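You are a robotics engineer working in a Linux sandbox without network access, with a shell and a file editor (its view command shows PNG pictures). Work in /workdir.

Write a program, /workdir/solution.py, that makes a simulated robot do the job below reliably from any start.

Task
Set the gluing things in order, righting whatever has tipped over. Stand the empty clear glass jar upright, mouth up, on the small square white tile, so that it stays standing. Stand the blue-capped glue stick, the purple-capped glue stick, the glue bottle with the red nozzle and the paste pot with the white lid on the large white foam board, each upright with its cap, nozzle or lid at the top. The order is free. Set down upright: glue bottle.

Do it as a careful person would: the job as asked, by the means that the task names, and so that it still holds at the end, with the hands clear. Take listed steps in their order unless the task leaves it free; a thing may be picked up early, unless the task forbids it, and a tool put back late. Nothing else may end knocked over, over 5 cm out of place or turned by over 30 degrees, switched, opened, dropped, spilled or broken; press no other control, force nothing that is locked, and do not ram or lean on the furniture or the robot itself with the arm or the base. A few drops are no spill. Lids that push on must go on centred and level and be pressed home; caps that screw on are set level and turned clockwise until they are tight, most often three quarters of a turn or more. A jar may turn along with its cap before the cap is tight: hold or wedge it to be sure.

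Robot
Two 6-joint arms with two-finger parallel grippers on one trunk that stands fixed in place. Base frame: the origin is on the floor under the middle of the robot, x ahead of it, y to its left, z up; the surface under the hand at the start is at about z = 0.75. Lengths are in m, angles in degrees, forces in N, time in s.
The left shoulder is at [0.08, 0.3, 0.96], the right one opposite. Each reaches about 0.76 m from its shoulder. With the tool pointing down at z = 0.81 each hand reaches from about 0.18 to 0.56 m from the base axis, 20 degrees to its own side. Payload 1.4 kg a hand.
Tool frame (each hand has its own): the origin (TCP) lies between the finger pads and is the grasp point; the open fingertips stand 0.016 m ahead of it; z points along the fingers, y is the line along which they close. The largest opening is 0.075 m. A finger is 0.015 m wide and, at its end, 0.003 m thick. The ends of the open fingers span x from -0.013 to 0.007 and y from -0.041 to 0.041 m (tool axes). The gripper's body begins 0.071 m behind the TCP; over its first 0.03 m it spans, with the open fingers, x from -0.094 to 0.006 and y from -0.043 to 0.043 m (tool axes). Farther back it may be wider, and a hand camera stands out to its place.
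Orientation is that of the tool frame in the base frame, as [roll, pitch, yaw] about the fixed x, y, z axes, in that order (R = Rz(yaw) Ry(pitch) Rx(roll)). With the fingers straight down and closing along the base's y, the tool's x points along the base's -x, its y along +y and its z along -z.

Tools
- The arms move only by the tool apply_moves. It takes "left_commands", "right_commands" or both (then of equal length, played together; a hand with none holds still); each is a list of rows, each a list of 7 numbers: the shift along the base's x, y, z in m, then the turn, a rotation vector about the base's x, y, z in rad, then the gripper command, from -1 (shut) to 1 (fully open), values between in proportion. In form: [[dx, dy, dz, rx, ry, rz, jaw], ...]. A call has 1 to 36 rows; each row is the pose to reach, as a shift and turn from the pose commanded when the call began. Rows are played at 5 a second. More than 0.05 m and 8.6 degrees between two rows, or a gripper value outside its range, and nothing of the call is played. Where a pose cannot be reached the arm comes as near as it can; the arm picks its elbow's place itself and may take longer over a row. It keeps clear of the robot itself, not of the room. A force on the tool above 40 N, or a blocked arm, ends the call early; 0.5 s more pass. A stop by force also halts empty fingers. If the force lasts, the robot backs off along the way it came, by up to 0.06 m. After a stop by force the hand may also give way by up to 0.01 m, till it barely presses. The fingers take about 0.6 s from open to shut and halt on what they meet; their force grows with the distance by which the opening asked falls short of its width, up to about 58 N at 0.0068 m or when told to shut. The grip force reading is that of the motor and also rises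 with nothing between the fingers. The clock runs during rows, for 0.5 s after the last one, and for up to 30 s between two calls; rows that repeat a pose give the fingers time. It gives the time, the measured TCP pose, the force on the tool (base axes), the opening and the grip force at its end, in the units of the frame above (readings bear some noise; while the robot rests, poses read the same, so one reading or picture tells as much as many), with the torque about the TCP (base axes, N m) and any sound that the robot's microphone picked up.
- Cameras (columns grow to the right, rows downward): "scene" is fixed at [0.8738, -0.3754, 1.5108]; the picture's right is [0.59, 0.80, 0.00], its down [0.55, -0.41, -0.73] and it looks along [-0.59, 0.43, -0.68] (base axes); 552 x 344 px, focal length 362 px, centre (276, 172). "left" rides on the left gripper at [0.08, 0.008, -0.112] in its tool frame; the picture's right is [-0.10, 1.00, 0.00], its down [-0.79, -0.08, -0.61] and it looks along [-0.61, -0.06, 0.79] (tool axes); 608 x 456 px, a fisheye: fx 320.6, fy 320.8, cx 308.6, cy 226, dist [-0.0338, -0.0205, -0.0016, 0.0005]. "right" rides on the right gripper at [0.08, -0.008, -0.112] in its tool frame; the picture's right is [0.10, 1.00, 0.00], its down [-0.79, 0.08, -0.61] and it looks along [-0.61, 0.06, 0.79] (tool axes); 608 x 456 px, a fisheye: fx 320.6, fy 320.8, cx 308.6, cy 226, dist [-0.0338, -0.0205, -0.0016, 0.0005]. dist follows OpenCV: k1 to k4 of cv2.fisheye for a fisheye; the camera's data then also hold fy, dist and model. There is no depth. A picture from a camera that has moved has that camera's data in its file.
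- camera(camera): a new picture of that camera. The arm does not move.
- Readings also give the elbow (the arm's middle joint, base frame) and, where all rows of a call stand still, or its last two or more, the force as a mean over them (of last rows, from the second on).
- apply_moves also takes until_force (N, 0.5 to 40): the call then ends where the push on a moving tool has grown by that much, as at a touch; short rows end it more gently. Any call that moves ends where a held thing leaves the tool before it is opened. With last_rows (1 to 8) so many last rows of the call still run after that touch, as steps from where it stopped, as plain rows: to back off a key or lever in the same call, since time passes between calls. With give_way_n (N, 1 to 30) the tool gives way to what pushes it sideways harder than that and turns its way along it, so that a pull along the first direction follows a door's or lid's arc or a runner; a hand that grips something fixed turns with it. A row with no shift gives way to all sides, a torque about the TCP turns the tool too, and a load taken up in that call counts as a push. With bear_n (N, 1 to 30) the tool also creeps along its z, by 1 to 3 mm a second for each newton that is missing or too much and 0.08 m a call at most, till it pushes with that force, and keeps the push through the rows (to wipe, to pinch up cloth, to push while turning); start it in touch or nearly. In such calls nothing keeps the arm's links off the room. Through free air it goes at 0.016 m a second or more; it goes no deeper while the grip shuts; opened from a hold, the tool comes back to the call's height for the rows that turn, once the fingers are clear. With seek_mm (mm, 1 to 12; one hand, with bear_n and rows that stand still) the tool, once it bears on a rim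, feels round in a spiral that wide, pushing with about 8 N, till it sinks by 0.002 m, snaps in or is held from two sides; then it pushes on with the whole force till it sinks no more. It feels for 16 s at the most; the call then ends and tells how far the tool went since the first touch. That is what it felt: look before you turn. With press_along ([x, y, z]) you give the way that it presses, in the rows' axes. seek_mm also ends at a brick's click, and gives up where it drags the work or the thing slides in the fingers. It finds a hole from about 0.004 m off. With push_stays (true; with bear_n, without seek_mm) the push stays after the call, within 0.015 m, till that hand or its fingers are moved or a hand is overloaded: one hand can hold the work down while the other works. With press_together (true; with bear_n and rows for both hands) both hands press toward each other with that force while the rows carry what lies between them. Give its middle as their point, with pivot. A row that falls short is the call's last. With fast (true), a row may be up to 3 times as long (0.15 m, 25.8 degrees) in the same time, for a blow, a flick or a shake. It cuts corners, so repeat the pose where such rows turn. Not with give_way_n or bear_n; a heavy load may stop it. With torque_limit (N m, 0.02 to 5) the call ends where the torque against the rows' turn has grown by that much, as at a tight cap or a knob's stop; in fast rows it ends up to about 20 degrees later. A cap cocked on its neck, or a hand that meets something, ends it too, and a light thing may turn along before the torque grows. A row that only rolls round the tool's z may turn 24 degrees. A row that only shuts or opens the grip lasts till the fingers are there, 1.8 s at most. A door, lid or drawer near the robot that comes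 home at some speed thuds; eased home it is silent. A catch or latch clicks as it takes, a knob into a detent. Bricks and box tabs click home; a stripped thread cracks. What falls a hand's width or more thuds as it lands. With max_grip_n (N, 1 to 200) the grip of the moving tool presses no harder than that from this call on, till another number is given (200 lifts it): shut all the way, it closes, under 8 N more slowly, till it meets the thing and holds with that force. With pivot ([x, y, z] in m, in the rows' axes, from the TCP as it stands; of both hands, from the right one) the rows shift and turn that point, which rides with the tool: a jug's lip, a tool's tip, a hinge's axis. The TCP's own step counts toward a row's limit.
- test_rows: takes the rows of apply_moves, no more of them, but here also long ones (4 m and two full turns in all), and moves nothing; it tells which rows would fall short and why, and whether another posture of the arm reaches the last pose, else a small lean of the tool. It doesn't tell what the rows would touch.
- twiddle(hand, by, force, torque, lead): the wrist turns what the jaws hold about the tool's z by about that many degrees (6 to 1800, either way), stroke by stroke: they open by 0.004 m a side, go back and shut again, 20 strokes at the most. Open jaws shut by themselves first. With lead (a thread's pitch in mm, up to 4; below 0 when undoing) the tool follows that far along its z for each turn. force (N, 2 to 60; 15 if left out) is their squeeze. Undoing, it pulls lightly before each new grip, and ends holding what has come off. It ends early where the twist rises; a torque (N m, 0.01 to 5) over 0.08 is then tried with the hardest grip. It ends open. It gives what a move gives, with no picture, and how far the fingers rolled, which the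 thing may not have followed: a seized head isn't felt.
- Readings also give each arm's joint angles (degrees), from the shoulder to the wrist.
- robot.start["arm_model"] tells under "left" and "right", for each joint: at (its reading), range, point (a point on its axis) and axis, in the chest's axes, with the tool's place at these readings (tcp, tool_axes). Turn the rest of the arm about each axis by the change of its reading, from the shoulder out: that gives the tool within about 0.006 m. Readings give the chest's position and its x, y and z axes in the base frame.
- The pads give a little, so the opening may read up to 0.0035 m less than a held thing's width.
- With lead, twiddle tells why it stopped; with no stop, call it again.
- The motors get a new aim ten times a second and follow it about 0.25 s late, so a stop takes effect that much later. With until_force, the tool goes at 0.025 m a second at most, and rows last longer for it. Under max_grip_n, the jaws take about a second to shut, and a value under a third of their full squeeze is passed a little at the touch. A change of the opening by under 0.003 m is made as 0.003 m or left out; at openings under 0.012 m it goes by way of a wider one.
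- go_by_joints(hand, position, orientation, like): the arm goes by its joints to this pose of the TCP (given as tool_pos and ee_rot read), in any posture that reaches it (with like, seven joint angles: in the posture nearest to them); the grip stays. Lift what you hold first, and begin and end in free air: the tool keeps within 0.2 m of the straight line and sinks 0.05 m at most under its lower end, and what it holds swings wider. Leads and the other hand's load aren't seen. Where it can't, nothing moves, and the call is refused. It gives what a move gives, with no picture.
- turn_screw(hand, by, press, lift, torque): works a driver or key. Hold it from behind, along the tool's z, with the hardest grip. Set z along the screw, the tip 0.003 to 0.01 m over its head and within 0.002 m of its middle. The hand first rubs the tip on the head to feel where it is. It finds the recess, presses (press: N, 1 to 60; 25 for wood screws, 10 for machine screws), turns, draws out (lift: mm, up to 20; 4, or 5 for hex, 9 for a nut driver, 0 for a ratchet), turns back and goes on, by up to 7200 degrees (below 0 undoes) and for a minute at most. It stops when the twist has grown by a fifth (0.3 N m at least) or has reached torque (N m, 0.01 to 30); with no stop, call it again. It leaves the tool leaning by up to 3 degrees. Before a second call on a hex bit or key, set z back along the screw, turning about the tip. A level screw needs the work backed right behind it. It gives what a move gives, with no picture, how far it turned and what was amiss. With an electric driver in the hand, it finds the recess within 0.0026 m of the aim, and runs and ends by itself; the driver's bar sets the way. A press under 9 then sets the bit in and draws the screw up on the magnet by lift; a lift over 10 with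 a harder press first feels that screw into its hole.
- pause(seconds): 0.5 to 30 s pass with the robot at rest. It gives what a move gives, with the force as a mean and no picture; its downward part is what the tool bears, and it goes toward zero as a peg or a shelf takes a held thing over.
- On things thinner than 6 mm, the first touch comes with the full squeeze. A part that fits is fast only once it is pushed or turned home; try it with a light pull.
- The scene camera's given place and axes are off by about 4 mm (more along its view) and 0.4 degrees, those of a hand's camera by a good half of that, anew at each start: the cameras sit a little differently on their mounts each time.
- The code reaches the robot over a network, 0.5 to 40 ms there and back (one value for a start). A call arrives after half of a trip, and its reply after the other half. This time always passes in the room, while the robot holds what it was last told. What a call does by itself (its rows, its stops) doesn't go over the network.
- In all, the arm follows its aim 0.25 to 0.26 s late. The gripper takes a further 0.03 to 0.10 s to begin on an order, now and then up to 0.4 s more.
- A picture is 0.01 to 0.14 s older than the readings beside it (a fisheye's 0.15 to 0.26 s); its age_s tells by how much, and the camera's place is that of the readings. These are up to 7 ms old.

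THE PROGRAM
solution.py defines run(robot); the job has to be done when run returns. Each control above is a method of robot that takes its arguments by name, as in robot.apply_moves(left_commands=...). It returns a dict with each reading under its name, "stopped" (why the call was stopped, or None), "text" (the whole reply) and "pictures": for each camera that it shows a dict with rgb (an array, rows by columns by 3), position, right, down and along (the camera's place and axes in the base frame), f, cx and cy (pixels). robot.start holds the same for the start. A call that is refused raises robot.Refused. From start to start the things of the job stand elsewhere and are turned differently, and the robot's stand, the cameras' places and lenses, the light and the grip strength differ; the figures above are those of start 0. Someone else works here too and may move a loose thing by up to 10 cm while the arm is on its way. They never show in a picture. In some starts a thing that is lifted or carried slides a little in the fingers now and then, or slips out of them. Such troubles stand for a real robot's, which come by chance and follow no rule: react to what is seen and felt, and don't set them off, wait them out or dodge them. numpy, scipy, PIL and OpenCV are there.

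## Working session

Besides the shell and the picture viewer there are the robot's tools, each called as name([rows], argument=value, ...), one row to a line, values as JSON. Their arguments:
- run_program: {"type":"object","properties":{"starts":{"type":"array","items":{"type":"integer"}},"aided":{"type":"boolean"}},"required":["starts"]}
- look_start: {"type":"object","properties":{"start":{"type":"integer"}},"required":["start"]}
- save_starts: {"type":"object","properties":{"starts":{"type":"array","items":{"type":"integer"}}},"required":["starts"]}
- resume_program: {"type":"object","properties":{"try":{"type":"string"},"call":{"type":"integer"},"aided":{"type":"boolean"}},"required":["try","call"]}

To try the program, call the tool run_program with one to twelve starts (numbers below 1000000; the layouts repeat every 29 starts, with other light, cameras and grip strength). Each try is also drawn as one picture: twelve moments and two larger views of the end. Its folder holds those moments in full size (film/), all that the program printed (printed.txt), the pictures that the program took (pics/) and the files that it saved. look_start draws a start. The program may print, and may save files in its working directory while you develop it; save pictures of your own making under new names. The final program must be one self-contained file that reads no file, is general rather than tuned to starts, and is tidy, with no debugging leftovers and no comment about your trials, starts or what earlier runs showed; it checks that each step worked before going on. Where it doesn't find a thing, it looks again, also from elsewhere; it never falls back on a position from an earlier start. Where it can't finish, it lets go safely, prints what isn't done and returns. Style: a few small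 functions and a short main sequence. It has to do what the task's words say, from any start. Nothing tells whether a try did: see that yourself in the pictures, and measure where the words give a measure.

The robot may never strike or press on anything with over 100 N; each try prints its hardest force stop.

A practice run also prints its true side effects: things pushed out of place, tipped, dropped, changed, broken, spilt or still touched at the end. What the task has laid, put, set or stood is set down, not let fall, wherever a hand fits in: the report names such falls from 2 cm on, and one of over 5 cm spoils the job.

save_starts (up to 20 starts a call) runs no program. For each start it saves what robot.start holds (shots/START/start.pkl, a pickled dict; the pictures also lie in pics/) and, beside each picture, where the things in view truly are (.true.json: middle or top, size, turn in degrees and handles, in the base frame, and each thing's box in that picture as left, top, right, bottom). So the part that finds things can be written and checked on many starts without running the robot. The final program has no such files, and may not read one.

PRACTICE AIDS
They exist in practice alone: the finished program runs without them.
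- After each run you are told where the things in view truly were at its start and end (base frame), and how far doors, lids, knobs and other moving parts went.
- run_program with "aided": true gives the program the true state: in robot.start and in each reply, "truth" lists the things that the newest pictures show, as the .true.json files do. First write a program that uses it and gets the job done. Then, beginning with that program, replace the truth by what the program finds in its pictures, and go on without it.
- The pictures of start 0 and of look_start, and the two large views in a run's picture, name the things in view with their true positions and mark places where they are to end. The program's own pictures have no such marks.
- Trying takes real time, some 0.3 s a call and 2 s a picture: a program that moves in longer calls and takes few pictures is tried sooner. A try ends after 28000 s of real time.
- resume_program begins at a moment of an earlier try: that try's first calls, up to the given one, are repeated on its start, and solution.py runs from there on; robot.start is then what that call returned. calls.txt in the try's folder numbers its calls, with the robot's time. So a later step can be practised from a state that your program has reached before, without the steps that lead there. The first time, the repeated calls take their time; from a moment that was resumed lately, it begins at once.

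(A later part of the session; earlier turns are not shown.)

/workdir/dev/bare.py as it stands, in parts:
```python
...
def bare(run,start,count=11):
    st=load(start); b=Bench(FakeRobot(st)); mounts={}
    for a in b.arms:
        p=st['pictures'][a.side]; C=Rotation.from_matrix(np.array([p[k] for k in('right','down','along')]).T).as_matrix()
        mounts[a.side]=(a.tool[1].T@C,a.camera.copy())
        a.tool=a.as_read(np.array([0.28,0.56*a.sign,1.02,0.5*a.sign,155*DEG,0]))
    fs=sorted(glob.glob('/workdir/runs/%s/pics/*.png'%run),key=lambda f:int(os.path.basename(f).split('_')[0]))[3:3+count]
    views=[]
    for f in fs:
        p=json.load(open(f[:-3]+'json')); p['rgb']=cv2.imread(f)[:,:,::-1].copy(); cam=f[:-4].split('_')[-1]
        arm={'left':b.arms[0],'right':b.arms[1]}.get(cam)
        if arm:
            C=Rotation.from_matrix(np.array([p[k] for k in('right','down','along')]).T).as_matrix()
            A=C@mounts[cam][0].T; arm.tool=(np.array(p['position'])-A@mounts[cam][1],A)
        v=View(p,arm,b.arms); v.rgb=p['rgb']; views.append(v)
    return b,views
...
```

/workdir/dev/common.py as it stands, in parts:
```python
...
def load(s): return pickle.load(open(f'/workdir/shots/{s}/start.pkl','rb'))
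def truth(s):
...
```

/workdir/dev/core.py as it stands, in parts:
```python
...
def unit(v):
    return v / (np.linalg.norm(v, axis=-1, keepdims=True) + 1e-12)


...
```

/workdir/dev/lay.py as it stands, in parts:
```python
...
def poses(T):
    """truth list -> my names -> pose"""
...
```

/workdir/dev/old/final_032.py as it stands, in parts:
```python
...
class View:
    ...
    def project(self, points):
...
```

run_program(starts=[77,78,82,83,84,85,86,87], aided=false)

```text
start 77: the program ran to its end; ended at 653 s after 334 calls; force stops 0; side effects: none; picture: runs/033_start77/film.png
truly, at the start (base frame, m): rinsing jar middle [0.541, 0.24, 0.782], turned -89.0 degrees; drip tile middle [0.377, 0.125, 0.753], turned 21.0 degrees; white glue bottle middle [0.513, 0.009, 0.837], turned 5.0 degrees; foam base board top [0.38, -0.181, 0.755], turned -90.0 degrees; glue stick middle [0.53, -0.221, 0.791], turned -90.0 degrees; glue stick middle [0.55, -0.131, 0.791], turned -90.0 degrees; paste pot middle [0.39, 0.019, 0.775], turned -90.0 degrees; paint pot lid middle [0.43, 0.239, 0.797], turned -90.0 degrees; paint pot middle [0.43, 0.239, 0.775], turned -90.0 degrees; glue stick cap middle [0.53, -0.221, 0.822], turned -90.0 degrees; foam base board middle [0.38, -0.181, 0.752], turned -90.0 degrees; blue glue stick knob middle [0.53, -0.221, 0.756], turned to -0.0 degrees (shut 0.0, open 720.0); paper swim ring middle [0.585, -0.315, 0.75], its own corners [[0.574, -0.304, 0.75], [0.574, -0.326, 0.75], [0.596, -0.326, 0.75], [0.596, -0.304, 0.75]], 100% lying open; glue stick cap middle [0.55, -0.131, 0.822], turned -90.0 degrees; paper swim ring middle [0.58, -0.385, 0.75], its own corners [[0.569, -0.374, 0.75], [0.569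, -0.396, 0.75], [0.591, -0.396, 0.75], [0.591, -0.374, 0.75]], 100% lying open; purple glue stick knob middle [0.55, -0.131, 0.756], turned to -0.0 degrees (shut 0.0, open 720.0)
truly, at the end (base frame, m): rinsing jar middle [0.38, 0.125, 0.8], turned -165.0 degrees; drip tile middle [0.377, 0.125, 0.753], turned 21.0 degrees; white glue bottle middle [0.383, -0.117, 0.842], turned 5.0 degrees; foam base board top [0.381, -0.181, 0.755], turned -90.0 degrees; glue stick middle [0.418, -0.255, 0.796], turned -90.0 degrees; glue stick middle [0.415, -0.186, 0.796], turned -30.0 degrees; paste pot middle [0.347, -0.192, 0.78], turned -105.0 degrees; glue stick cap middle [0.418, -0.255, 0.827], turned -90.0 degrees; paint pot lid middle [0.43, 0.239, 0.797], turned -90.0 degrees; blue glue stick knob middle [0.418, -0.255, 0.761], turned to 0.0 degrees (shut 0.0, open 720.0); paste pot lid middle [0.347, -0.192, 0.802], turned -105.0 degrees; paint pot middle [0.43, 0.239, 0.775], turned -90.0 degrees; paper swim ring middle [0.58, -0.385, 0.75], its own corners [[0.569, -0.374, 0.75], [0.569, -0.396, 0.75], [0.591, -0.396, 0.75], [0.591, -0.374, 0.75]], 100% lying open; glue stick cap middle [0.415, -0.186, 0.827], turned -30.0 degrees
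truly, parts that move: blue glue stick knob turns from 0 (shut) to 720 (open) degrees: -0 at the start, -0 to -0 on the way, 0 at the end; purple glue stick knob turns from 0 (shut) to 720 (open) degrees: -0 at the start, -0 to -0 on the way, 0 at the end; black binder clip jaw turns from 0 (shut) to 38 (open) degrees: -0 at the start, -0 to -0 on the way, -0 at the end; black binder clip upper wire turns from 0 (shut) to 160 (open) degrees: -0 at the start, -0 to -0 on the way, -0 at the end; hot glue rod slides from 0 (shut) to 45 (open) mm: 0 at the start, 0 to 0 on the way, 0 at the end; black binder clip lower wire turns from 0 (shut) to 160 (open) degrees: -0 at the start, -0 to -0 on the way, -0 at the end
All things stand in their places.

start 78: the program ran to its end; ended at 728 s after 346 calls; force stops 0; side effects: none; picture: runs/033_start78/film.png
truly, at the start (base frame, m): rinsing jar middle [0.491, 0.243, 0.782], turned -89.0 degrees; drip tile middle [0.325, 0.122, 0.753], turned -15.0 degrees; white glue bottle middle [0.444, 0.049, 0.837], turned -32.0 degrees; foam base board top [0.33, -0.178, 0.755], turned -90.0 degrees; glue stick middle [0.48, -0.218, 0.791], turned -90.0 degrees; glue stick middle [0.5, -0.128, 0.791], turned -90.0 degrees; paste pot middle [0.34, 0.022, 0.775], turned -90.0 degrees; paint pot lid middle [0.38, 0.242, 0.797], turned -90.0 degrees; glue stick cap middle [0.48, -0.218, 0.822], turned -90.0 degrees; paint pot middle [0.38, 0.242, 0.775], turned -90.0 degrees; blue glue stick knob middle [0.48, -0.218, 0.756], turned to -0.0 degrees (shut 0.0, open 720.0); foam base board middle [0.33, -0.178, 0.752], turned -90.0 degrees; paper swim ring middle [0.535, -0.315, 0.75], its own corners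 [[0.524, -0.304, 0.75], [0.524, -0.326, 0.75], [0.546, -0.326, 0.75], [0.546, -0.304, 0.75]], 100% lying open; glue stick cap middle [0.5, -0.128, 0.822], turned -90.0 degrees; purple glue stick knob middle [0.5, -0.128, 0.756], turned to -0.0 degrees (shut 0.0, open 720.0); wooden parasol stand middle [0.6, -0.345, 0.763], turned -90.0 degrees
truly, at the end (base frame, m): rinsing jar middle [0.329, 0.131, 0.8], turned -31.0 degrees; drip tile middle [0.325, 0.122, 0.753], turned -15.0 degrees; white glue bottle middle [0.331, -0.104, 0.842], turned -12.0 degrees; foam base board top [0.331, -0.178, 0.755], turned -90.0 degrees; glue stick middle [0.371, -0.258, 0.796], turned -90.0 degrees; glue stick middle [0.367, -0.184, 0.796], turned -90.0 degrees; paste pot middle [0.293, -0.178, 0.78], turned -105.0 degrees; glue stick cap middle [0.371, -0.258, 0.827], turned -90.0 degrees; paint pot lid middle [0.38, 0.242, 0.797], turned -90.0 degrees; paper swim ring middle [0.53, -0.385, 0.75], its own corners [[0.519, -0.374, 0.75], [0.519, -0.396, 0.75], [0.541, -0.396, 0.75], [0.541, -0.374, 0.75]], 100% lying open; blue glue stick knob middle [0.371, -0.258, 0.761], turned to -0.0 degrees (shut 0.0, open 720.0); paint pot middle [0.38, 0.242, 0.775], turned -90.0 degrees; glue stick cap middle [0.367, -0.184, 0.827], turned -90.0 degrees; craft paper sheet middle [0.612, 0.485, 0.75], its own corners [[0.511, 0.564, 0.75], [0.503, 0.417, 0.75], [0.713, 0.406, 0.75], [0.721, 0.553, 0.75]], 100% lying open; paste pot lid middle [0.292, -0.178, 0.802], turned -105.0 degrees; craft paper sheet middle [0.615, 0.655, 0.75], its own corners [[0.508, 0.725, 0.751], [0.513, 0.577, 0.75], [0.723, 0.585, 0.75], [0.717, 0.733, 0.75]], 100% lying open
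truly, parts that move: blue glue stick knob turns from 0 (shut) to 720 (open) degrees: -0 at the start, -0 to -0 on the way, -0 at the end; purple glue stick knob turns from 0 (shut) to 720 (open) degrees: -0 at the start, -0 to -0 on the way, 0 at the end; black binder clip jaw turns from 0 (shut) to 38 (open) degrees: -0 at the start, -0 to -0 on the way, -0 at the end; black binder clip upper wire turns from 0 (shut) to 160 (open) degrees: -0 at the start, -0 to -0 on the way, -0 at the end; black binder clip lower wire turns from 0 (shut) to 160 (open) degrees: -0 at the start, -0 to -0 on the way, -0 at the end
Looking again, since the jar is not seen in its place.
All things stand in their places.

start 82: the program ran to its end; ended at 650 s after 328 calls; force stops 0; side effects: none; picture: runs/033_start82/film.png
truly, at the start (base frame, m): rinsing jar middle [0.541, 0.187, 0.782], turned -89.0 degrees; drip tile middle [0.347, 0.111, 0.753], turned -9.0 degrees; white glue bottle middle [0.427, 0.069, 0.837], turned -96.0 degrees; foam base board top [0.38, -0.234, 0.755], turned -90.0 degrees; glue stick middle [0.53, -0.274, 0.791], turned -90.0 degrees; glue stick middle [0.55, -0.184, 0.791], turned -90.0 degrees; paste pot middle [0.39, -0.034, 0.775], turned -90.0 degrees; paint pot lid middle [0.43, 0.186, 0.797], turned -90.0 degrees; foam base board middle [0.38, -0.234, 0.752], turned -90.0 degrees; glue stick cap middle [0.53, -0.274, 0.822], turned -90.0 degrees; paint pot middle [0.43, 0.186, 0.775], turned -90.0 degrees; blue glue stick knob middle [0.53, -0.274, 0.756], turned to -0.0 degrees (shut 0.0, open 720.0); glue stick cap middle [0.55, -0.184, 0.822], turned -90.0 degrees; paper swim ring middle [0.58, -0.335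, 0.75], its own corners [[0.569, -0.324, 0.75], [0.569, -0.346, 0.75], [0.591, -0.346, 0.75], [0.591, -0.324, 0.75]], 100% lying open; paper swim ring middle [0.585, -0.265, 0.75], its own corners [[0.574, -0.254, 0.75], [0.574, -0.276, 0.75], [0.596, -0.276, 0.75], [0.596, -0.254, 0.75]], 100% lying open; paste pot lid middle [0.39, -0.034, 0.797], turned -90.0 degrees
truly, at the end (base frame, m): rinsing jar middle [0.349, 0.106, 0.8], turned -177.0 degrees; drip tile middle [0.347, 0.111, 0.753], turned -9.0 degrees; white glue bottle middle [0.384, -0.171, 0.842], turned -154.0 degrees; foam base board top [0.381, -0.234, 0.755], turned -90.0 degrees; glue stick middle [0.416, -0.311, 0.796], turned -91.0 degrees; glue stick middle [0.419, -0.241, 0.796], turned -121.0 degrees; paste pot middle [0.347, -0.244, 0.78], turned -120.0 degrees; glue stick cap middle [0.416, -0.311, 0.827], turned -91.0 degrees; blue glue stick knob middle [0.416, -0.311, 0.761], turned to -0.0 degrees (shut 0.0, open 720.0); paste pot lid middle [0.347, -0.244, 0.802], turned -120.0 degrees; glue stick cap middle [0.419, -0.241, 0.827], turned -121.0 degrees; foam base board middle [0.381, -0.234, 0.752], turned -90.0 degrees; purple glue stick knob middle [0.419, -0.241, 0.761], turned to 0.0 degrees (shut 0.0, open 720.0)
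truly, parts that move: blue glue stick knob turns from 0 (shut) to 720 (open) degrees: -0 at the start, -0 to -0 on the way, -0 at the end; purple glue stick knob turns from 0 (shut) to 720 (open) degrees: -0 at the start, -0 to -0 on the way, 0 at the end; black binder clip jaw turns from 0 (shut) to 38 (open) degrees: -0 at the start, -0 to -0 on the way, -0 at the end; black binder clip upper wire turns from 0 (shut) to 160 (open) degrees: -0 at the start, -0 to -0 on the way, -0 at the end; black binder clip lower wire turns from 0 (shut) to 160 (open) degrees: -0 at the start, -0 to -0 on the way, -0 at the end; hot glue rod slides from 0 (shut) to 45 (open) mm: 0 at the start, 0 to 0 on the way, 0 at the end
All things stand in their places.

start 83: the program ran to its end; ended at 628 s after 323 calls; force stops 0; side effects: none; picture: runs/033_start83/film.png
truly, at the start (base frame, m): rinsing jar middle [0.541, 0.255, 0.782], turned -89.0 degrees; drip tile middle [0.352, 0.168, 0.753], turned 118.0 degrees; white glue bottle middle [0.497, 0.02, 0.837], turned -111.0 degrees; foam base board top [0.38, -0.166, 0.755], turned -90.0 degrees; glue stick middle [0.53, -0.206, 0.791], turned -90.0 degrees; glue stick middle [0.55, -0.116, 0.791], turned -90.0 degrees; paste pot middle [0.39, 0.034, 0.775], turned -90.0 degrees; paint pot lid middle [0.43, 0.254, 0.797], turned -90.0 degrees; paint pot middle [0.43, 0.254, 0.775], turned -90.0 degrees; glue stick cap middle [0.53, -0.206, 0.822], turned -90.0 degrees; foam base board middle [0.38, -0.166, 0.752], turned -90.0 degrees; blue glue stick knob middle [0.53, -0.206, 0.756], turned to -0.0 degrees (shut 0.0, open 720.0); paper swim ring middle [0.585, -0.365, 0.75], its own corners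 [[0.574, -0.354, 0.75], [0.574, -0.376, 0.75], [0.596, -0.376, 0.75], [0.596, -0.354, 0.75]], 100% lying open; glue stick cap middle [0.55, -0.116, 0.822], turned -90.0 degrees; paper swim ring middle [0.58, -0.435, 0.75], its own corners [[0.569, -0.424, 0.75], [0.569, -0.446, 0.75], [0.591, -0.446, 0.75], [0.591, -0.424, 0.75]], 100% lying open; purple glue stick knob middle [0.55, -0.116, 0.756], turned to -0.0 degrees (shut 0.0, open 720.0)
truly, at the end (base frame, m): rinsing jar middle [0.355, 0.167, 0.8], turned -166.0 degrees; drip tile middle [0.352, 0.168, 0.753], turned 118.0 degrees; white glue bottle middle [0.381, -0.1, 0.842], turned -167.0 degrees; foam base board top [0.381, -0.166, 0.755], turned -90.0 degrees; glue stick middle [0.422, -0.243, 0.796], turned -74.0 degrees; glue stick middle [0.416, -0.165, 0.796], turned -29.0 degrees; paste pot middle [0.349, -0.176, 0.78], turned -90.0 degrees; glue stick cap middle [0.422, -0.243, 0.827], turned -74.0 degrees; paint pot lid middle [0.43, 0.254, 0.797], turned -90.0 degrees; paper swim ring middle [0.58, -0.435, 0.75], its own corners [[0.569, -0.424, 0.75], [0.569, -0.446, 0.75], [0.591, -0.446, 0.75], [0.591, -0.424, 0.75]], 100% lying open; paint pot middle [0.43, 0.254, 0.775], turned -90.0 degrees; blue glue stick knob middle [0.422, -0.243, 0.761], turned to 0.0 degrees (shut 0.0, open 720.0); paste pot lid middle [0.349, -0.176, 0.802], turned -90.0 degrees; paper swim ring middle [0.585, -0.365, 0.75], its own corners [[0.574, -0.354, 0.75], [0.574, -0.376, 0.75], [0.596, -0.376, 0.75], [0.596, -0.354, 0.75]], 100% lying open
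truly, parts that move: blue glue stick knob turns from 0 (shut) to 720 (open) degrees: -0 at the start, -0 to -0 on the way, 0 at the end; purple glue stick knob turns from 0 (shut) to 720 (open) degrees: -0 at the start, -0 to 0.1 on the way, 0 at the end; black binder clip upper wire turns from 0 (shut) to 160 (open) degrees: -0 at the start, -0 to -0 on the way, -0 at the end; black binder clip jaw turns from 0 (shut) to 38 (open) degrees: -0 at the start, -0 to -0 on the way, -0 at the end
All things stand in their places.

start 84: the program ran to its end; ended at 875 s after 420 calls; force stops 0; side effects: none; picture: runs/033_start84/film.png
truly, at the start (base frame, m): rinsing jar middle [0.591, 0.295, 0.782], turned -89.0 degrees; drip tile middle [0.37, 0.201, 0.753], turned -74.0 degrees; white glue bottle middle [0.562, 0.039, 0.837], turned -83.0 degrees; foam base board top [0.43, -0.126, 0.755], turned -90.0 degrees; glue stick middle [0.58, -0.166, 0.791], turned -90.0 degrees; glue stick middle [0.6, -0.076, 0.791], turned -90.0 degrees; paste pot middle [0.44, 0.074, 0.775], turned -90.0 degrees; paint pot lid middle [0.48, 0.294, 0.797], turned -90.0 degrees; paint pot middle [0.48, 0.294, 0.775], turned -90.0 degrees; foam base board middle [0.43, -0.126, 0.752], turned -90.0 degrees; glue stick cap middle [0.58, -0.166, 0.822], turned -90.0 degrees; paste pot lid middle [0.44, 0.074, 0.797], turned -90.0 degrees; blue glue stick knob middle [0.58, -0.166, 0.756], turned to -0.0 degrees (shut 0.0, open 720.0); paper swim ring middle [0.63, -0.335, 0.75], its own corners [[0.619, -0.324, 0.75], [0.619, -0.346, 0.75], [0.641, -0.346, 0.75], [0.641, -0.324, 0.75]], 100% lying open; paper swim ring middle [0.635, -0.265, 0.75], its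 own corners [[0.624, -0.254, 0.75], [0.624, -0.276, 0.75], [0.646, -0.276, 0.75], [0.646, -0.254, 0.75]], 100% lying open; glue stick cap middle [0.6, -0.076, 0.822], turned -90.0 degrees
truly, at the end (base frame, m): rinsing jar middle [0.368, 0.204, 0.8], turned -159.0 degrees; drip tile middle [0.37, 0.201, 0.753], turned -74.0 degrees; white glue bottle middle [0.433, -0.063, 0.842], turned -149.0 degrees; foam base board top [0.431, -0.126, 0.755], turned -90.0 degrees; glue stick middle [0.466, -0.199, 0.796], turned -150.0 degrees; glue stick middle [0.466, -0.132, 0.796], turned -165.0 degrees; paste pot middle [0.398, -0.136, 0.78], turned -120.0 degrees; paint pot lid middle [0.48, 0.294, 0.797], turned -90.0 degrees; paint pot middle [0.48, 0.294, 0.775], turned -90.0 degrees; glue stick cap middle [0.466, -0.199, 0.827], turned -150.0 degrees
truly, parts that move: blue glue stick knob turns from 0 (shut) to 720 (open) degrees: -0 at the start, -0 to -0 on the way, -0 at the end; purple glue stick knob turns from 0 (shut) to 720 (open) degrees: -0 at the start, -0 to -0 on the way, -0 at the end; black binder clip jaw turns from 0 (shut) to 38 (open) degrees: -0 at the start, -0 to -0 on the way, -0 at the end; black binder clip upper wire turns from 0 (shut) to 160 (open) degrees: -0 at the start, -0 to -0 on the way, -0 at the end
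Looking again, since the jar has come down off its place.
All things stand in their places.

start 85: the program ran to its end; ended at 646 s after 340 calls; force stops 0; side effects: none; picture: runs/033_start85/film.png
truly, at the start (base frame, m): rinsing jar middle [0.541, 0.113, 0.782], turned -89.0 degrees; drip tile middle [0.352, -0.026, 0.753], turned -14.0 degrees; white glue bottle middle [0.479, -0.049, 0.837], turned -108.0 degrees; foam base board top [0.38, -0.308, 0.755], turned -90.0 degrees; glue stick middle [0.53, -0.348, 0.791], turned -90.0 degrees; glue stick middle [0.55, -0.258, 0.791], turned -90.0 degrees; paste pot middle [0.39, -0.108, 0.775], turned -90.0 degrees; foam base board middle [0.38, -0.308, 0.752], turned -90.0 degrees; glue stick cap middle [0.53, -0.348, 0.822], turned -90.0 degrees; glue stick cap middle [0.55, -0.258, 0.822], turned -90.0 degrees; blue glue stick knob middle [0.53, -0.348, 0.756], turned to -0.0 degrees (shut 0.0, open 720.0); purple glue stick knob middle [0.55, -0.258, 0.756], turned to -0.0 degrees (shut 0.0, open 720.0); paste pot lid middle [0.39, -0.108, 0.797], turned -90.0 degrees; paint pot lid middle [0.43, 0.112, 0.797], turned -90.0 degrees; paint pot middle [0.43, 0.112, 0.775], turned -90.0 degrees; paper swim ring middle [0.585, -0.315, 0.75], its own corners [[0.574, -0.304, 0.75], [0.574, -0.326, 0.75], [0.596, -0.326, 0.75], [0.596, -0.304, 0.75]], 100% lying open
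truly, at the end (base frame, m): rinsing jar middle [0.355, -0.036, 0.8], turned -161.0 degrees; drip tile middle [0.352, -0.026, 0.753], turned -14.0 degrees; white glue bottle middle [0.386, -0.238, 0.842], turned -123.0 degrees; foam base board top [0.381, -0.308, 0.755], turned -90.0 degrees; glue stick middle [0.418, -0.388, 0.796], turned -90.0 degrees; glue stick middle [0.42, -0.318, 0.796], turned -105.0 degrees; paste pot middle [0.354, -0.317, 0.78], turned -80.0 degrees; glue stick cap middle [0.418, -0.388, 0.827], turned -90.0 degrees; paste pot lid middle [0.354, -0.317, 0.802], turned -80.0 degrees; glue stick cap middle [0.42, -0.318, 0.827], turned -105.0 degrees; blue glue stick knob middle [0.418, -0.388, 0.761], turned to -0.0 degrees (shut 0.0, open 720.0); foam base board middle [0.381, -0.308, 0.752], turned -90.0 degrees; purple glue stick knob middle [0.42, -0.318, 0.761], turned to 0.0 degrees (shut 0.0, open 720.0); paper swim ring middle [0.58, -0.385, 0.75], its own corners [[0.569, -0.374, 0.75], [0.569, -0.396, 0.75], [0.591, -0.396, 0.75], [0.591, -0.374, 0.75]], 100% lying open
truly, parts that move: blue glue stick knob turns from 0 (shut) to 720 (open) degrees: -0 at the start, -0 to -0 on the way, -0 at the end; purple glue stick knob turns from 0 (shut) to 720 (open) degrees: -0 at the start, -0 to -0 on the way, 0 at the end; black binder clip jaw turns from 0 (shut) to 38 (open) degrees: -0 at the start, -0 to -0 on the way, -0 at the end; black binder clip upper wire turns from 0 (shut) to 160 (open) degrees: -0 at the start, -0 to -0 on the way, -0 at the end; black binder clip lower wire turns from 0 (shut) to 160 (open) degrees: -0 at the start, -0 to -0 on the way, -0 at the end
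All things stand in their places.

start 86: the program ran to its end; ended at 653 s after 326 calls; force stops 0; side effects: none; picture: runs/033_start86/film.png
truly, at the start (base frame, m): rinsing jar middle [0.591, 0.258, 0.782], turned -89.0 degrees; drip tile middle [0.379, 0.229, 0.753], turned -11.0 degrees; white glue bottle middle [0.548, -0.066, 0.837], turned 89.0 degrees; foam base board top [0.43, -0.163, 0.755], turned -90.0 degrees; glue stick middle [0.58, -0.203, 0.791], turned -90.0 degrees; glue stick middle [0.6, -0.113, 0.791], turned -90.0 degrees; paste pot middle [0.44, 0.037, 0.775], turned -90.0 degrees; paint pot lid middle [0.48, 0.257, 0.797], turned -90.0 degrees; paint pot middle [0.48, 0.257, 0.775], turned -90.0 degrees; foam base board middle [0.43, -0.163, 0.752], turned -90.0 degrees; glue stick cap middle [0.58, -0.203, 0.822], turned -90.0 degrees; blue glue stick knob middle [0.58, -0.203, 0.756], turned to -0.0 degrees (shut 0.0, open 720.0); paper swim ring middle [0.635, -0.315, 0.75], its own corners [[0.624, -0.304, 0.75], [0.624, -0.326, 0.75], [0.646, -0.326, 0.75], [0.646, -0.304, 0.75]], 100% lying open; glue stick cap middle [0.6, -0.113, 0.822], turned -90.0 degrees; paste pot lid middle [0.44, 0.037, 0.797], turned -90.0 degrees; paper swim ring middle [0.63, -0.385, 0.75], its own corners [[0.619, -0.374, 0.75], [0.619, -0.396, 0.75], [0.641, -0.396, 0.75], [0.641, -0.374, 0.75]], 100% lying open
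truly, at the end (base frame, m): rinsing jar middle [0.379, 0.231, 0.8], turned -165.0 degrees; drip tile middle [0.379, 0.229, 0.753], turned -11.0 degrees; white glue bottle middle [0.433, -0.094, 0.842], turned 133.0 degrees; foam base board top [0.43, -0.163, 0.755], turned -90.0 degrees; glue stick middle [0.469, -0.237, 0.796], turned -89.0 degrees; glue stick middle [0.394, -0.233, 0.796], turned -60.0 degrees; paste pot middle [0.396, -0.177, 0.78], turned -90.0 degrees; glue stick cap middle [0.394, -0.233, 0.827], turned -60.0 degrees; glue stick cap middle [0.469, -0.236, 0.827], turned -89.0 degrees; paint pot lid middle [0.48, 0.257, 0.797], turned -90.0 degrees; purple glue stick knob middle [0.394, -0.233, 0.761], turned to 0.1 degrees (shut 0.0, open 720.0); paint pot middle [0.48, 0.257, 0.775], turned -90.0 degrees
truly, parts that move: blue glue stick knob turns from 0 (shut) to 720 (open) degrees: -0 at the start, -0 to -0 on the way, -0 at the end; black binder clip jaw turns from 0 (shut) to 38 (open) degrees: -0 at the start, -0 to -0 on the way, -0 at the end; purple glue stick knob turns from 0 (shut) to 720 (open) degrees: -0 at the start, -0 to 0.1 on the way, 0.1 at the end; black binder clip upper wire turns from 0 (shut) to 160 (open) degrees: -0 at the start, -0 to -0 on the way, -0 at the end
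All things stand in their places.

start 87: the program ran to its end; ended at 738 s after 358 calls; force stops 0; side effects: none; picture: runs/033_start87/film.png
truly, at the start (base frame, m): rinsing jar middle [0.541, 0.225, 0.782], turned -89.0 degrees; drip tile middle [0.345, 0.175, 0.753], turned -171.0 degrees; white glue bottle middle [0.5, -0.013, 0.837], turned -85.0 degrees; foam base board top [0.38, -0.196, 0.755], turned -90.0 degrees; glue stick middle [0.53, -0.236, 0.791], turned -90.0 degrees; glue stick middle [0.55, -0.146, 0.791], turned -90.0 degrees; paste pot middle [0.39, 0.004, 0.775], turned -90.0 degrees; paint pot lid middle [0.43, 0.224, 0.797], turned -90.0 degrees; paint pot middle [0.43, 0.224, 0.775], turned -90.0 degrees; glue stick cap middle [0.53, -0.236, 0.822], turned -90.0 degrees; foam base board middle [0.38, -0.196, 0.752], turned -90.0 degrees; blue glue stick knob middle [0.53, -0.236, 0.756], turned to -0.0 degrees (shut 0.0, open 720.0); paper swim ring middle [0.58, -0.285, 0.75], its own corners [[0.569, -0.274, 0.75], [0.569, -0.296, 0.75], [0.591, -0.296, 0.75], [0.591, -0.274, 0.75]], 100% lying open; glue stick cap middle [0.55, -0.146, 0.822], turned -90.0 degrees; paper swim ring middle [0.585, -0.215, 0.75], its own corners [[0.574, -0.204, 0.75], [0.574, -0.226, 0.75], [0.596, -0.226, 0.75], [0.596, -0.204, 0.75]], 100% lying open; purple glue stick knob middle [0.55, -0.146, 0.756], turned to -0.0 degrees (shut 0.0, open 720.0)
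truly, at the end (base frame, m): rinsing jar middle [0.346, 0.177, 0.8], turned -26.0 degrees; drip tile middle [0.345, 0.175, 0.753], turned -171.0 degrees; white glue bottle middle [0.38, -0.124, 0.842], turned -36.0 degrees; foam base board top [0.381, -0.196, 0.755], turned -90.0 degrees; glue stick middle [0.418, -0.273, 0.796], turned -45.0 degrees; glue stick middle [0.418, -0.202, 0.796], turned 149.0 degrees; paste pot middle [0.351, -0.209, 0.78], turned -106.0 degrees; glue stick cap middle [0.418, -0.273, 0.827], turned -45.0 degrees; blue glue stick knob middle [0.418, -0.273, 0.761], turned to -0.0 degrees (shut 0.0, open 720.0); paste pot lid middle [0.351, -0.209, 0.802], turned -106.0 degrees; glue stick cap middle [0.418, -0.202, 0.827], turned 149.0 degrees; paint pot lid middle [0.43, 0.224, 0.797], turned -90.0 degrees; paint pot middle [0.43, 0.224, 0.775], turned -90.0 degrees
truly, parts that move: blue glue stick knob turns from 0 (shut) to 720 (open) degrees: -0 at the start, -0 to -0 on the way, -0 at the end; purple glue stick knob turns from 0 (shut) to 720 (open) degrees: -0 at the start, -0 to -0 on the way, 0 at the end; black binder clip jaw turns from 0 (shut) to 38 (open) degrees: -0 at the start, -0 to -0 on the way, -0 at the end; black binder clip upper wire turns from 0 (shut) to 160 (open) degrees: -0 at the start, -0 to -0 on the way, -0 at the end; black binder clip lower wire turns from 0 (shut) to 160 (open) degrees: -0 at the start, -0 to -0 on the way, -0 at the end; hot glue rod slides from 0 (shut) to 45 (open) mm: 0 at the start, 0 to 0 on the way, 0 at the end
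Looking again, since stopped in row 6 (left hand): the held thing left the tool; the commanded pose is now the measured one.
All things stand in their places.
```

```bash
cd /workdir/dev && cat > vend.py <<'E'
from bare import *
tiles=[]
for r in sys.argv[1:]:
    n=int(r.split('start')[1]); t=poses(truth(n%29))['tile'][:3]+[0,0,0.05]
    fs=sorted(glob.glob('/workdir/runs/%s/pics/*.png'%r),key=lambda f:int(os.path.basename(f).split('_')[0]))
    last=max(i for i,f in enumerate(fs) if 'scene' in f)
    hand=[f for f in fs[:last] if 'scene' not in f]
    f=hand[-1] 
    for g in hand[::-1]:
        p=json.load(open(g[:-3]+'json'))
        if np.linalg.norm(np.array(p['position'])-t)<0.24: f=g; break
    p=json.load(open(f[:-3]+'json')); p['rgb']=None; u,v=Cam(p).project(t).astype(int)
    im=cv2.copyMakeBorder(cv2.imread(f),150,150,150,150,0)[v+25:v+275,u+50:u+250]
    im=cv2.resize(im[::-1,::-1],(240,300)); cv2.putText(im,str(n),(5,22),0,.7,(0,255,255),2); tiles.append(im)
while len(tiles)%8: tiles.append(0*tiles[0])
cv2.imwrite('/workdir/view/ends.png',np.vstack([np.hstack(tiles[i:i+8]) for i in range(0,len(tiles),8)]))
E
python vend.py $(ls ../runs | grep -E '^03[23]_')
```

```text
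Traceback (most recent call last):
  File "/workdir/dev/vend.py", line 14, in <module>
    im=cv2.resize(im[::-1,::-1],(240,300)); cv2.putText(im,str(n),(5,22),0,.7,(0,255,255),2); tiles.append(im)
cv2.error: OpenCV(4.12.0) /io/opencv/modules/imgproc/src/resize.cpp:4208: error: (-215:Assertion failed) !ssize.empty() in function 'resize'
```

View /workdir/view/ends.png

```text
The path /workdir/view/ends.png does not exist. Please provide a valid path.
```

View /workdir/runs/033_start84/film.png

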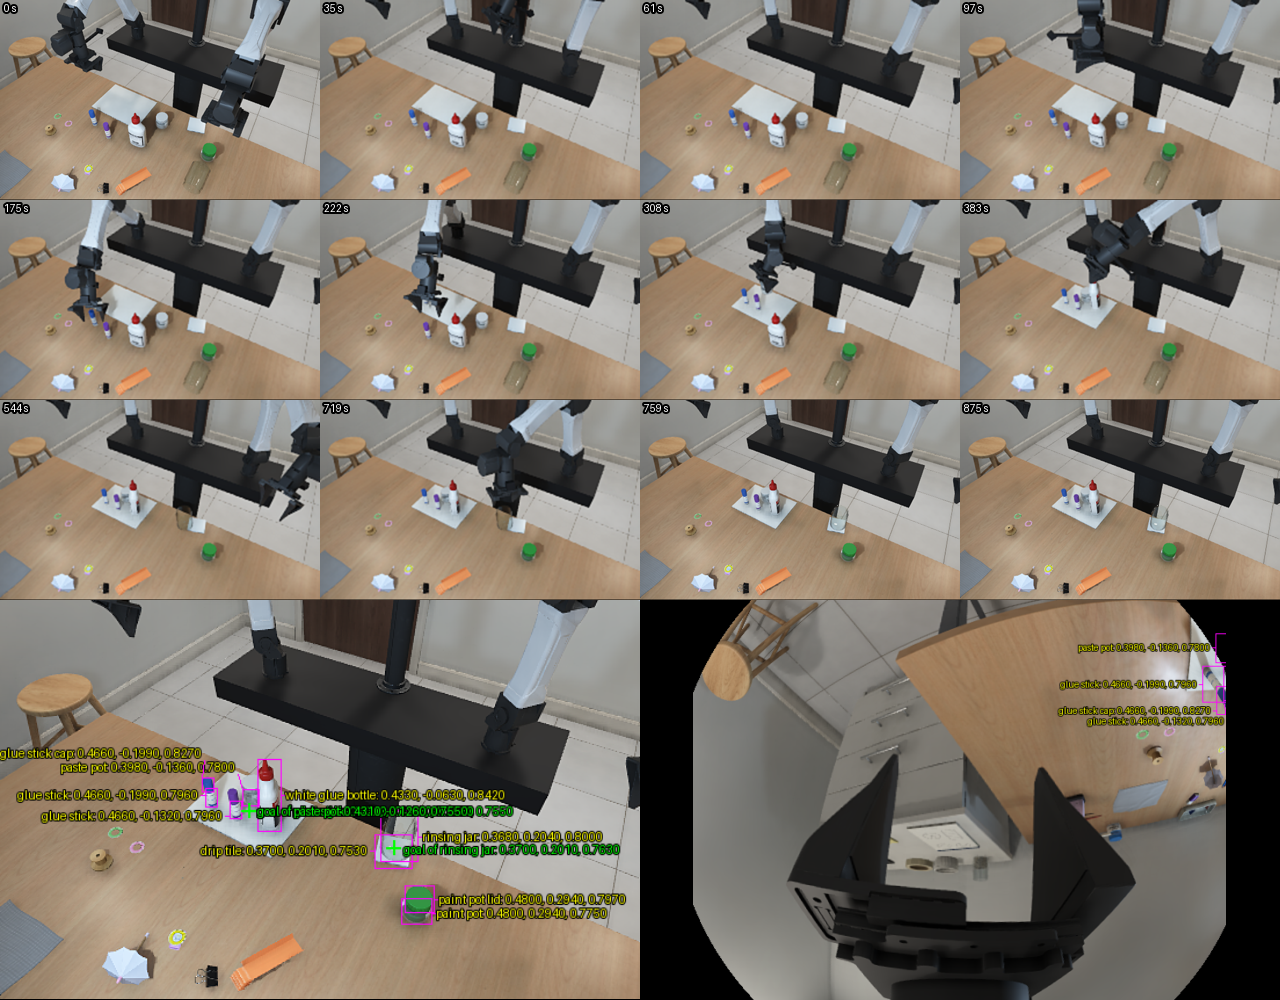

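```bash
cd /workdir/dev && python - <<'E'
s=open('vend.py').read()
s=s.replace("if np.linalg.norm(np.array(p['position'])-t)<0.24: f=g; break","to=t-np.array(p['position'])\n        if 0.15<np.linalg.norm(to)<0.24 and unit(to)@p['along']>0.85 and to[2]>-0.13: f=g; break")
s=s.replace("u,v=Cam(p).project(t).astype(int)","u,v=Cam(p).project(t).astype(int).clip(0,440)")
open('vend.py','w').write(s)
E
python vend.py $(ls ../runs | grep -E '^03[23]_'); cat > vseq.py <<'E'
import cv2,glob,os,sys,numpy as np
fs=sorted(glob.glob('/workdir/runs/%s/pics/*.png'%sys.argv[1]),key=lambda f:int(os.path.basename(f).split('_')[0]))
fs=[f for f in fs if 'scene' not in f][int(sys.argv[2]):int(sys.argv[3])]
imgs=[cv2.imread(f) for f in fs]
for f,i in zip(fs,imgs): cv2.putText(i,os.path.basename(f),(10,30),0,1,(0,255,255),2)
while len(imgs)%4: imgs.append(0*imgs[0])
im=np.vstack([np.hstack(imgs[i:i+4]) for i in range(0,len(imgs),4)])
cv2.imwrite('/workdir/view/seq.png',cv2.resize(im,None,fx=.6,fy=.6,interpolation=cv2.INTER_AREA))
E
python vseq.py 033_start84 -38 -26; ls ../runs/033_start84/pics | grep png | sort -n | tail -45 | tr '\n' ' '
```

```text
271_left.png 275_left.png 286_left.png 289_left.png 291_left.png 294_left.png 297_left.png 300_left.png 306_left.png 311_left.png 315_left.png 319_left.png 324_left.png 329_left.png 336_left.png 341_scene.png 344_left.png 348_left.png 355_left.png 361_left.png 365_left.png 371_left.png 376_left.png 379_left.png 382_left.png 387_right.png 390_right.png 393_right.png 397_left.png 400_left.png 403_left.png 406_left.png 409_left.png 415_left.png 418_left.png 428_left.png 432_scene.png 436_left.png 439_left.png 442_left.png 446_left.png 453_left.png 458_right.png 463_right.png 468_right.png 
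```

View /workdir/view/ends.png

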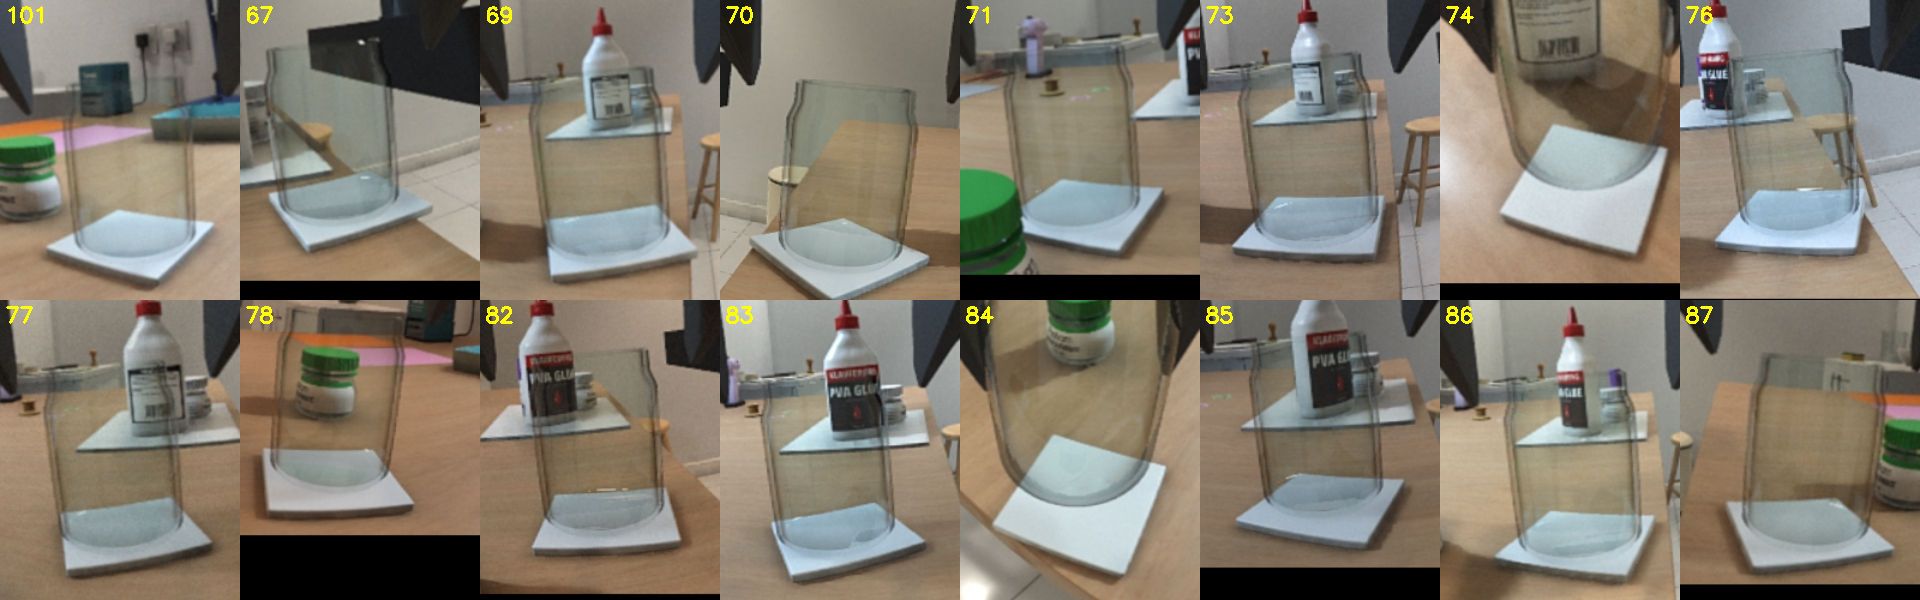

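View /workdir/view/seq.png

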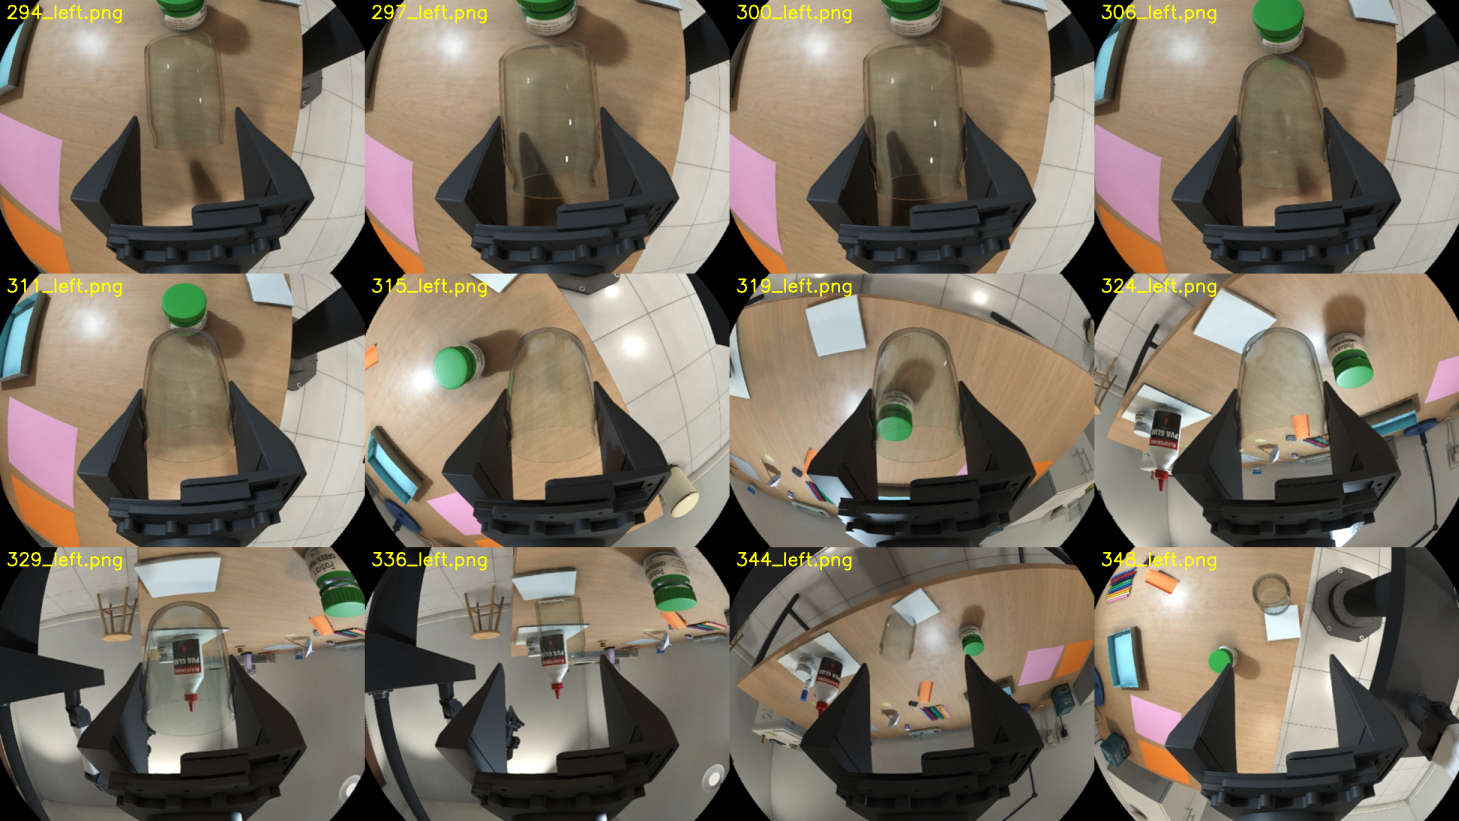

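```bash
cd /workdir/dev; cat tslide.py; cat groups.py | head -30; grep -n 'slide\|held' ../runs/024_start60/trace.txt | tail -22 | cut -c1-130
```

```text
from sets import *
KW=dict(s0=1.0,s1=3.0,k=0.03)
def detail(rgb):
    L=np.log(rgb.astype(np.float32).mean(2)+8)
    return np.tanh((cv2.GaussianBlur(L,(0,0),KW['s0'])-cv2.GaussianBlur(L,(0,0),KW['s1']))/KW['k'])
def samp(v,D,pts):
    px=v.project(pts); return map_coordinates(D+v.blind,[px[...,1],px[...,0]],order=1,cval=np.nan)
def surface(name,pose,eye):
    ang=np.linspace(0,2*np.pi,48,endpoint=False); out=[]
    for part in SHAPES[name]:
        if part.colour=='glass':
            p,o,l=(a[0] for a in outline(part,pose[None],eye,128)); q=(p[l!=0,None]+o[l!=0,None]*np.linspace(-0.004,0.003,10)[:,None]).reshape(-1,3); out.append((q-pose[:3])@frame(pose)); continue
        for u in np.linspace(0,1,int((part.high-part.low)/0.002)+1):
            p=(1-u)*ring(part,0,ang)+u*ring(part,1,ang); out.append(p[dot((eye-pose[:3])@frame(pose)-p,p*[1,1,0])>0])
    return np.vstack(out)
def match(name,v0,p0,v1,poses):
    pts=surface(name,p0,v0.eye); a=samp(v0.covering({}),detail(v0.rgb),to_world(p0,pts)); ok=np.isfinite(a); pts,a=pts[ok],a[ok]
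    b=np.nan_to_num(samp(v0,detail(v1.rgb),to_world(poses,pts)))
    return b@a/np.sqrt((a@a)*(b*b).sum(-1)+1e-9)
if __name__=='__main__':
  for run in sys.argv[1:]:
    L,b,views=surveyed(run); H=traced(L,'held'); V=lambda i:[v for v in views if v.i<=i and v.arm][-1]
    for (i,n,P),(j,m,Q) in zip(H[::2],H[1::2]):
        if n!=m or (n!='jar' and j!=141): continue
        v0,v1=V(i),V(j); up=v0.tool[1]@v1.tool[1].T@UP; o=''
        for KW in dict(s0=1.0,s1=3.0,k=0.03),dict(s0=1.0,s1=2.0,k=0.01),dict(s0=1.5,s1=4.0,k=0.03):
            drops=np.arange(-10,40)/1000; poses=P[0]-drops[:,None]*np.r_[up,0,0,0]
            s=match(n,v0,P[0],v1,poses); k=s.argmax(); far=s[abs(drops-drops[k])>0.005].max()
            o+=' | zero %.2f best %.2f at %d other %.2f'%(s[10],s[k],drops[k]*1e3,far)
        print(run[4:],i,j,n[:5],o)
"""review view sets of a logged run (scene view + look-outs), calibrated on the true poses"""
from sets import *
def groups(run,upto=None):
    L=Log(run); import close; close.Log=lambda n:L
    if upto: L.views=(lambda f:lambda b:f(b,upto))(L.views)
    L,b,views=surveyed(run); T=truth_track(L); w=b.world
    at=[]
    for l in open(L.dir+'/trace.txt'):
        p=l.split()
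        if len(p)>1 and p[1]=='search' and int(p[0]) not in at: at.append(int(p[0]))
    yield L,b,views[:11],T[views[10].i]
    starts=[k for k,v in enumerate(views) if not v.arm and k>0]
    for k in starts:
        end=min([i for i in at if i>=views[k].i] or [0]); g=[v for v in views[k:] if v.i<=end]
        if len(g)<3: continue
        th={n:p.copy() for n,p in T[g[-1].i].items()}
        for n,p in th.items():
            if n in JOBS: th[n]=w.at_rest(n,p)
        w.things.update(th); calibrate(g,b.arms,w.things,(12,6,3),0.3)
        yield L,b,g,T[g[-1].i]
def err(n,p,t):
    return np.linalg.norm(shifted(p,MID[n])[:2]-shifted(t,MID[n])[:2])*1e3, np.degrees(np.arccos(np.clip(frame(p)[:,2]@frame(t)[:,2],-1,1)))
192:283 slide jar 0 0.7566 0.5566 0.09024
193:283 held jar (0.5480 0.2876 0.8225 h55.7 t89.1 l-2) 65.8
197:288 slide jar 0 0.5148 0.3148 0.08213
198:288 held jar (0.4706 0.3526 0.8224 h105.0 t90.1 l0) 65.8
217:316 slide jar 0 0.2329 0.03287 0.06899
218:316 held jar (0.4690 0.3564 0.8222 h104.7 t89.8 l0) 64.6
221:320 slide jar 0 0.5231 0.3231 0.3286
222:320 held jar (0.3819 0.3324 0.8197 h64.6 t63.7 l-2) 64.6
225:324 slide jar 0 0.4284 0.2284 0.1853
226:324 held jar (0.3560 0.2689 0.8109 h23.8 t40.9 l-1) 64.6
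230:329 slide jar 0 0.482 0.282 0.2109
231:329 held jar (0.3748 0.1900 0.8017 h-18.1 t23.1 l-1) 64.3
235:334 slide jar 0 0.4165 0.2165 0.1863
236:334 held jar (0.4595 0.1224 0.7948 h-60.1 t-0.2 l0) 64.3
267:392 slide jar 0 0.495 0.295 0.4516
268:392 held jar (0.4686 0.1003 0.8245 h-57.6 t-90.3 l0) 65.8
272:397 slide jar 0 0.6507 0.4507 0.06963
273:397 held jar (0.4616 0.1078 0.8171 h-84.8 t-62.4 l1) 65.8
276:401 slide jar 0 0.5972 0.3972 0.1886
277:401 held jar (0.4443 0.1148 0.8054 h-109.6 t-32.2 l1) 65.8
281:406 slide jar 0 0.3122 0.1122 0.2639
282:406 held jar (0.4578 0.1221 0.7956 h-135.2 t0.2 l-0) 65.8
```

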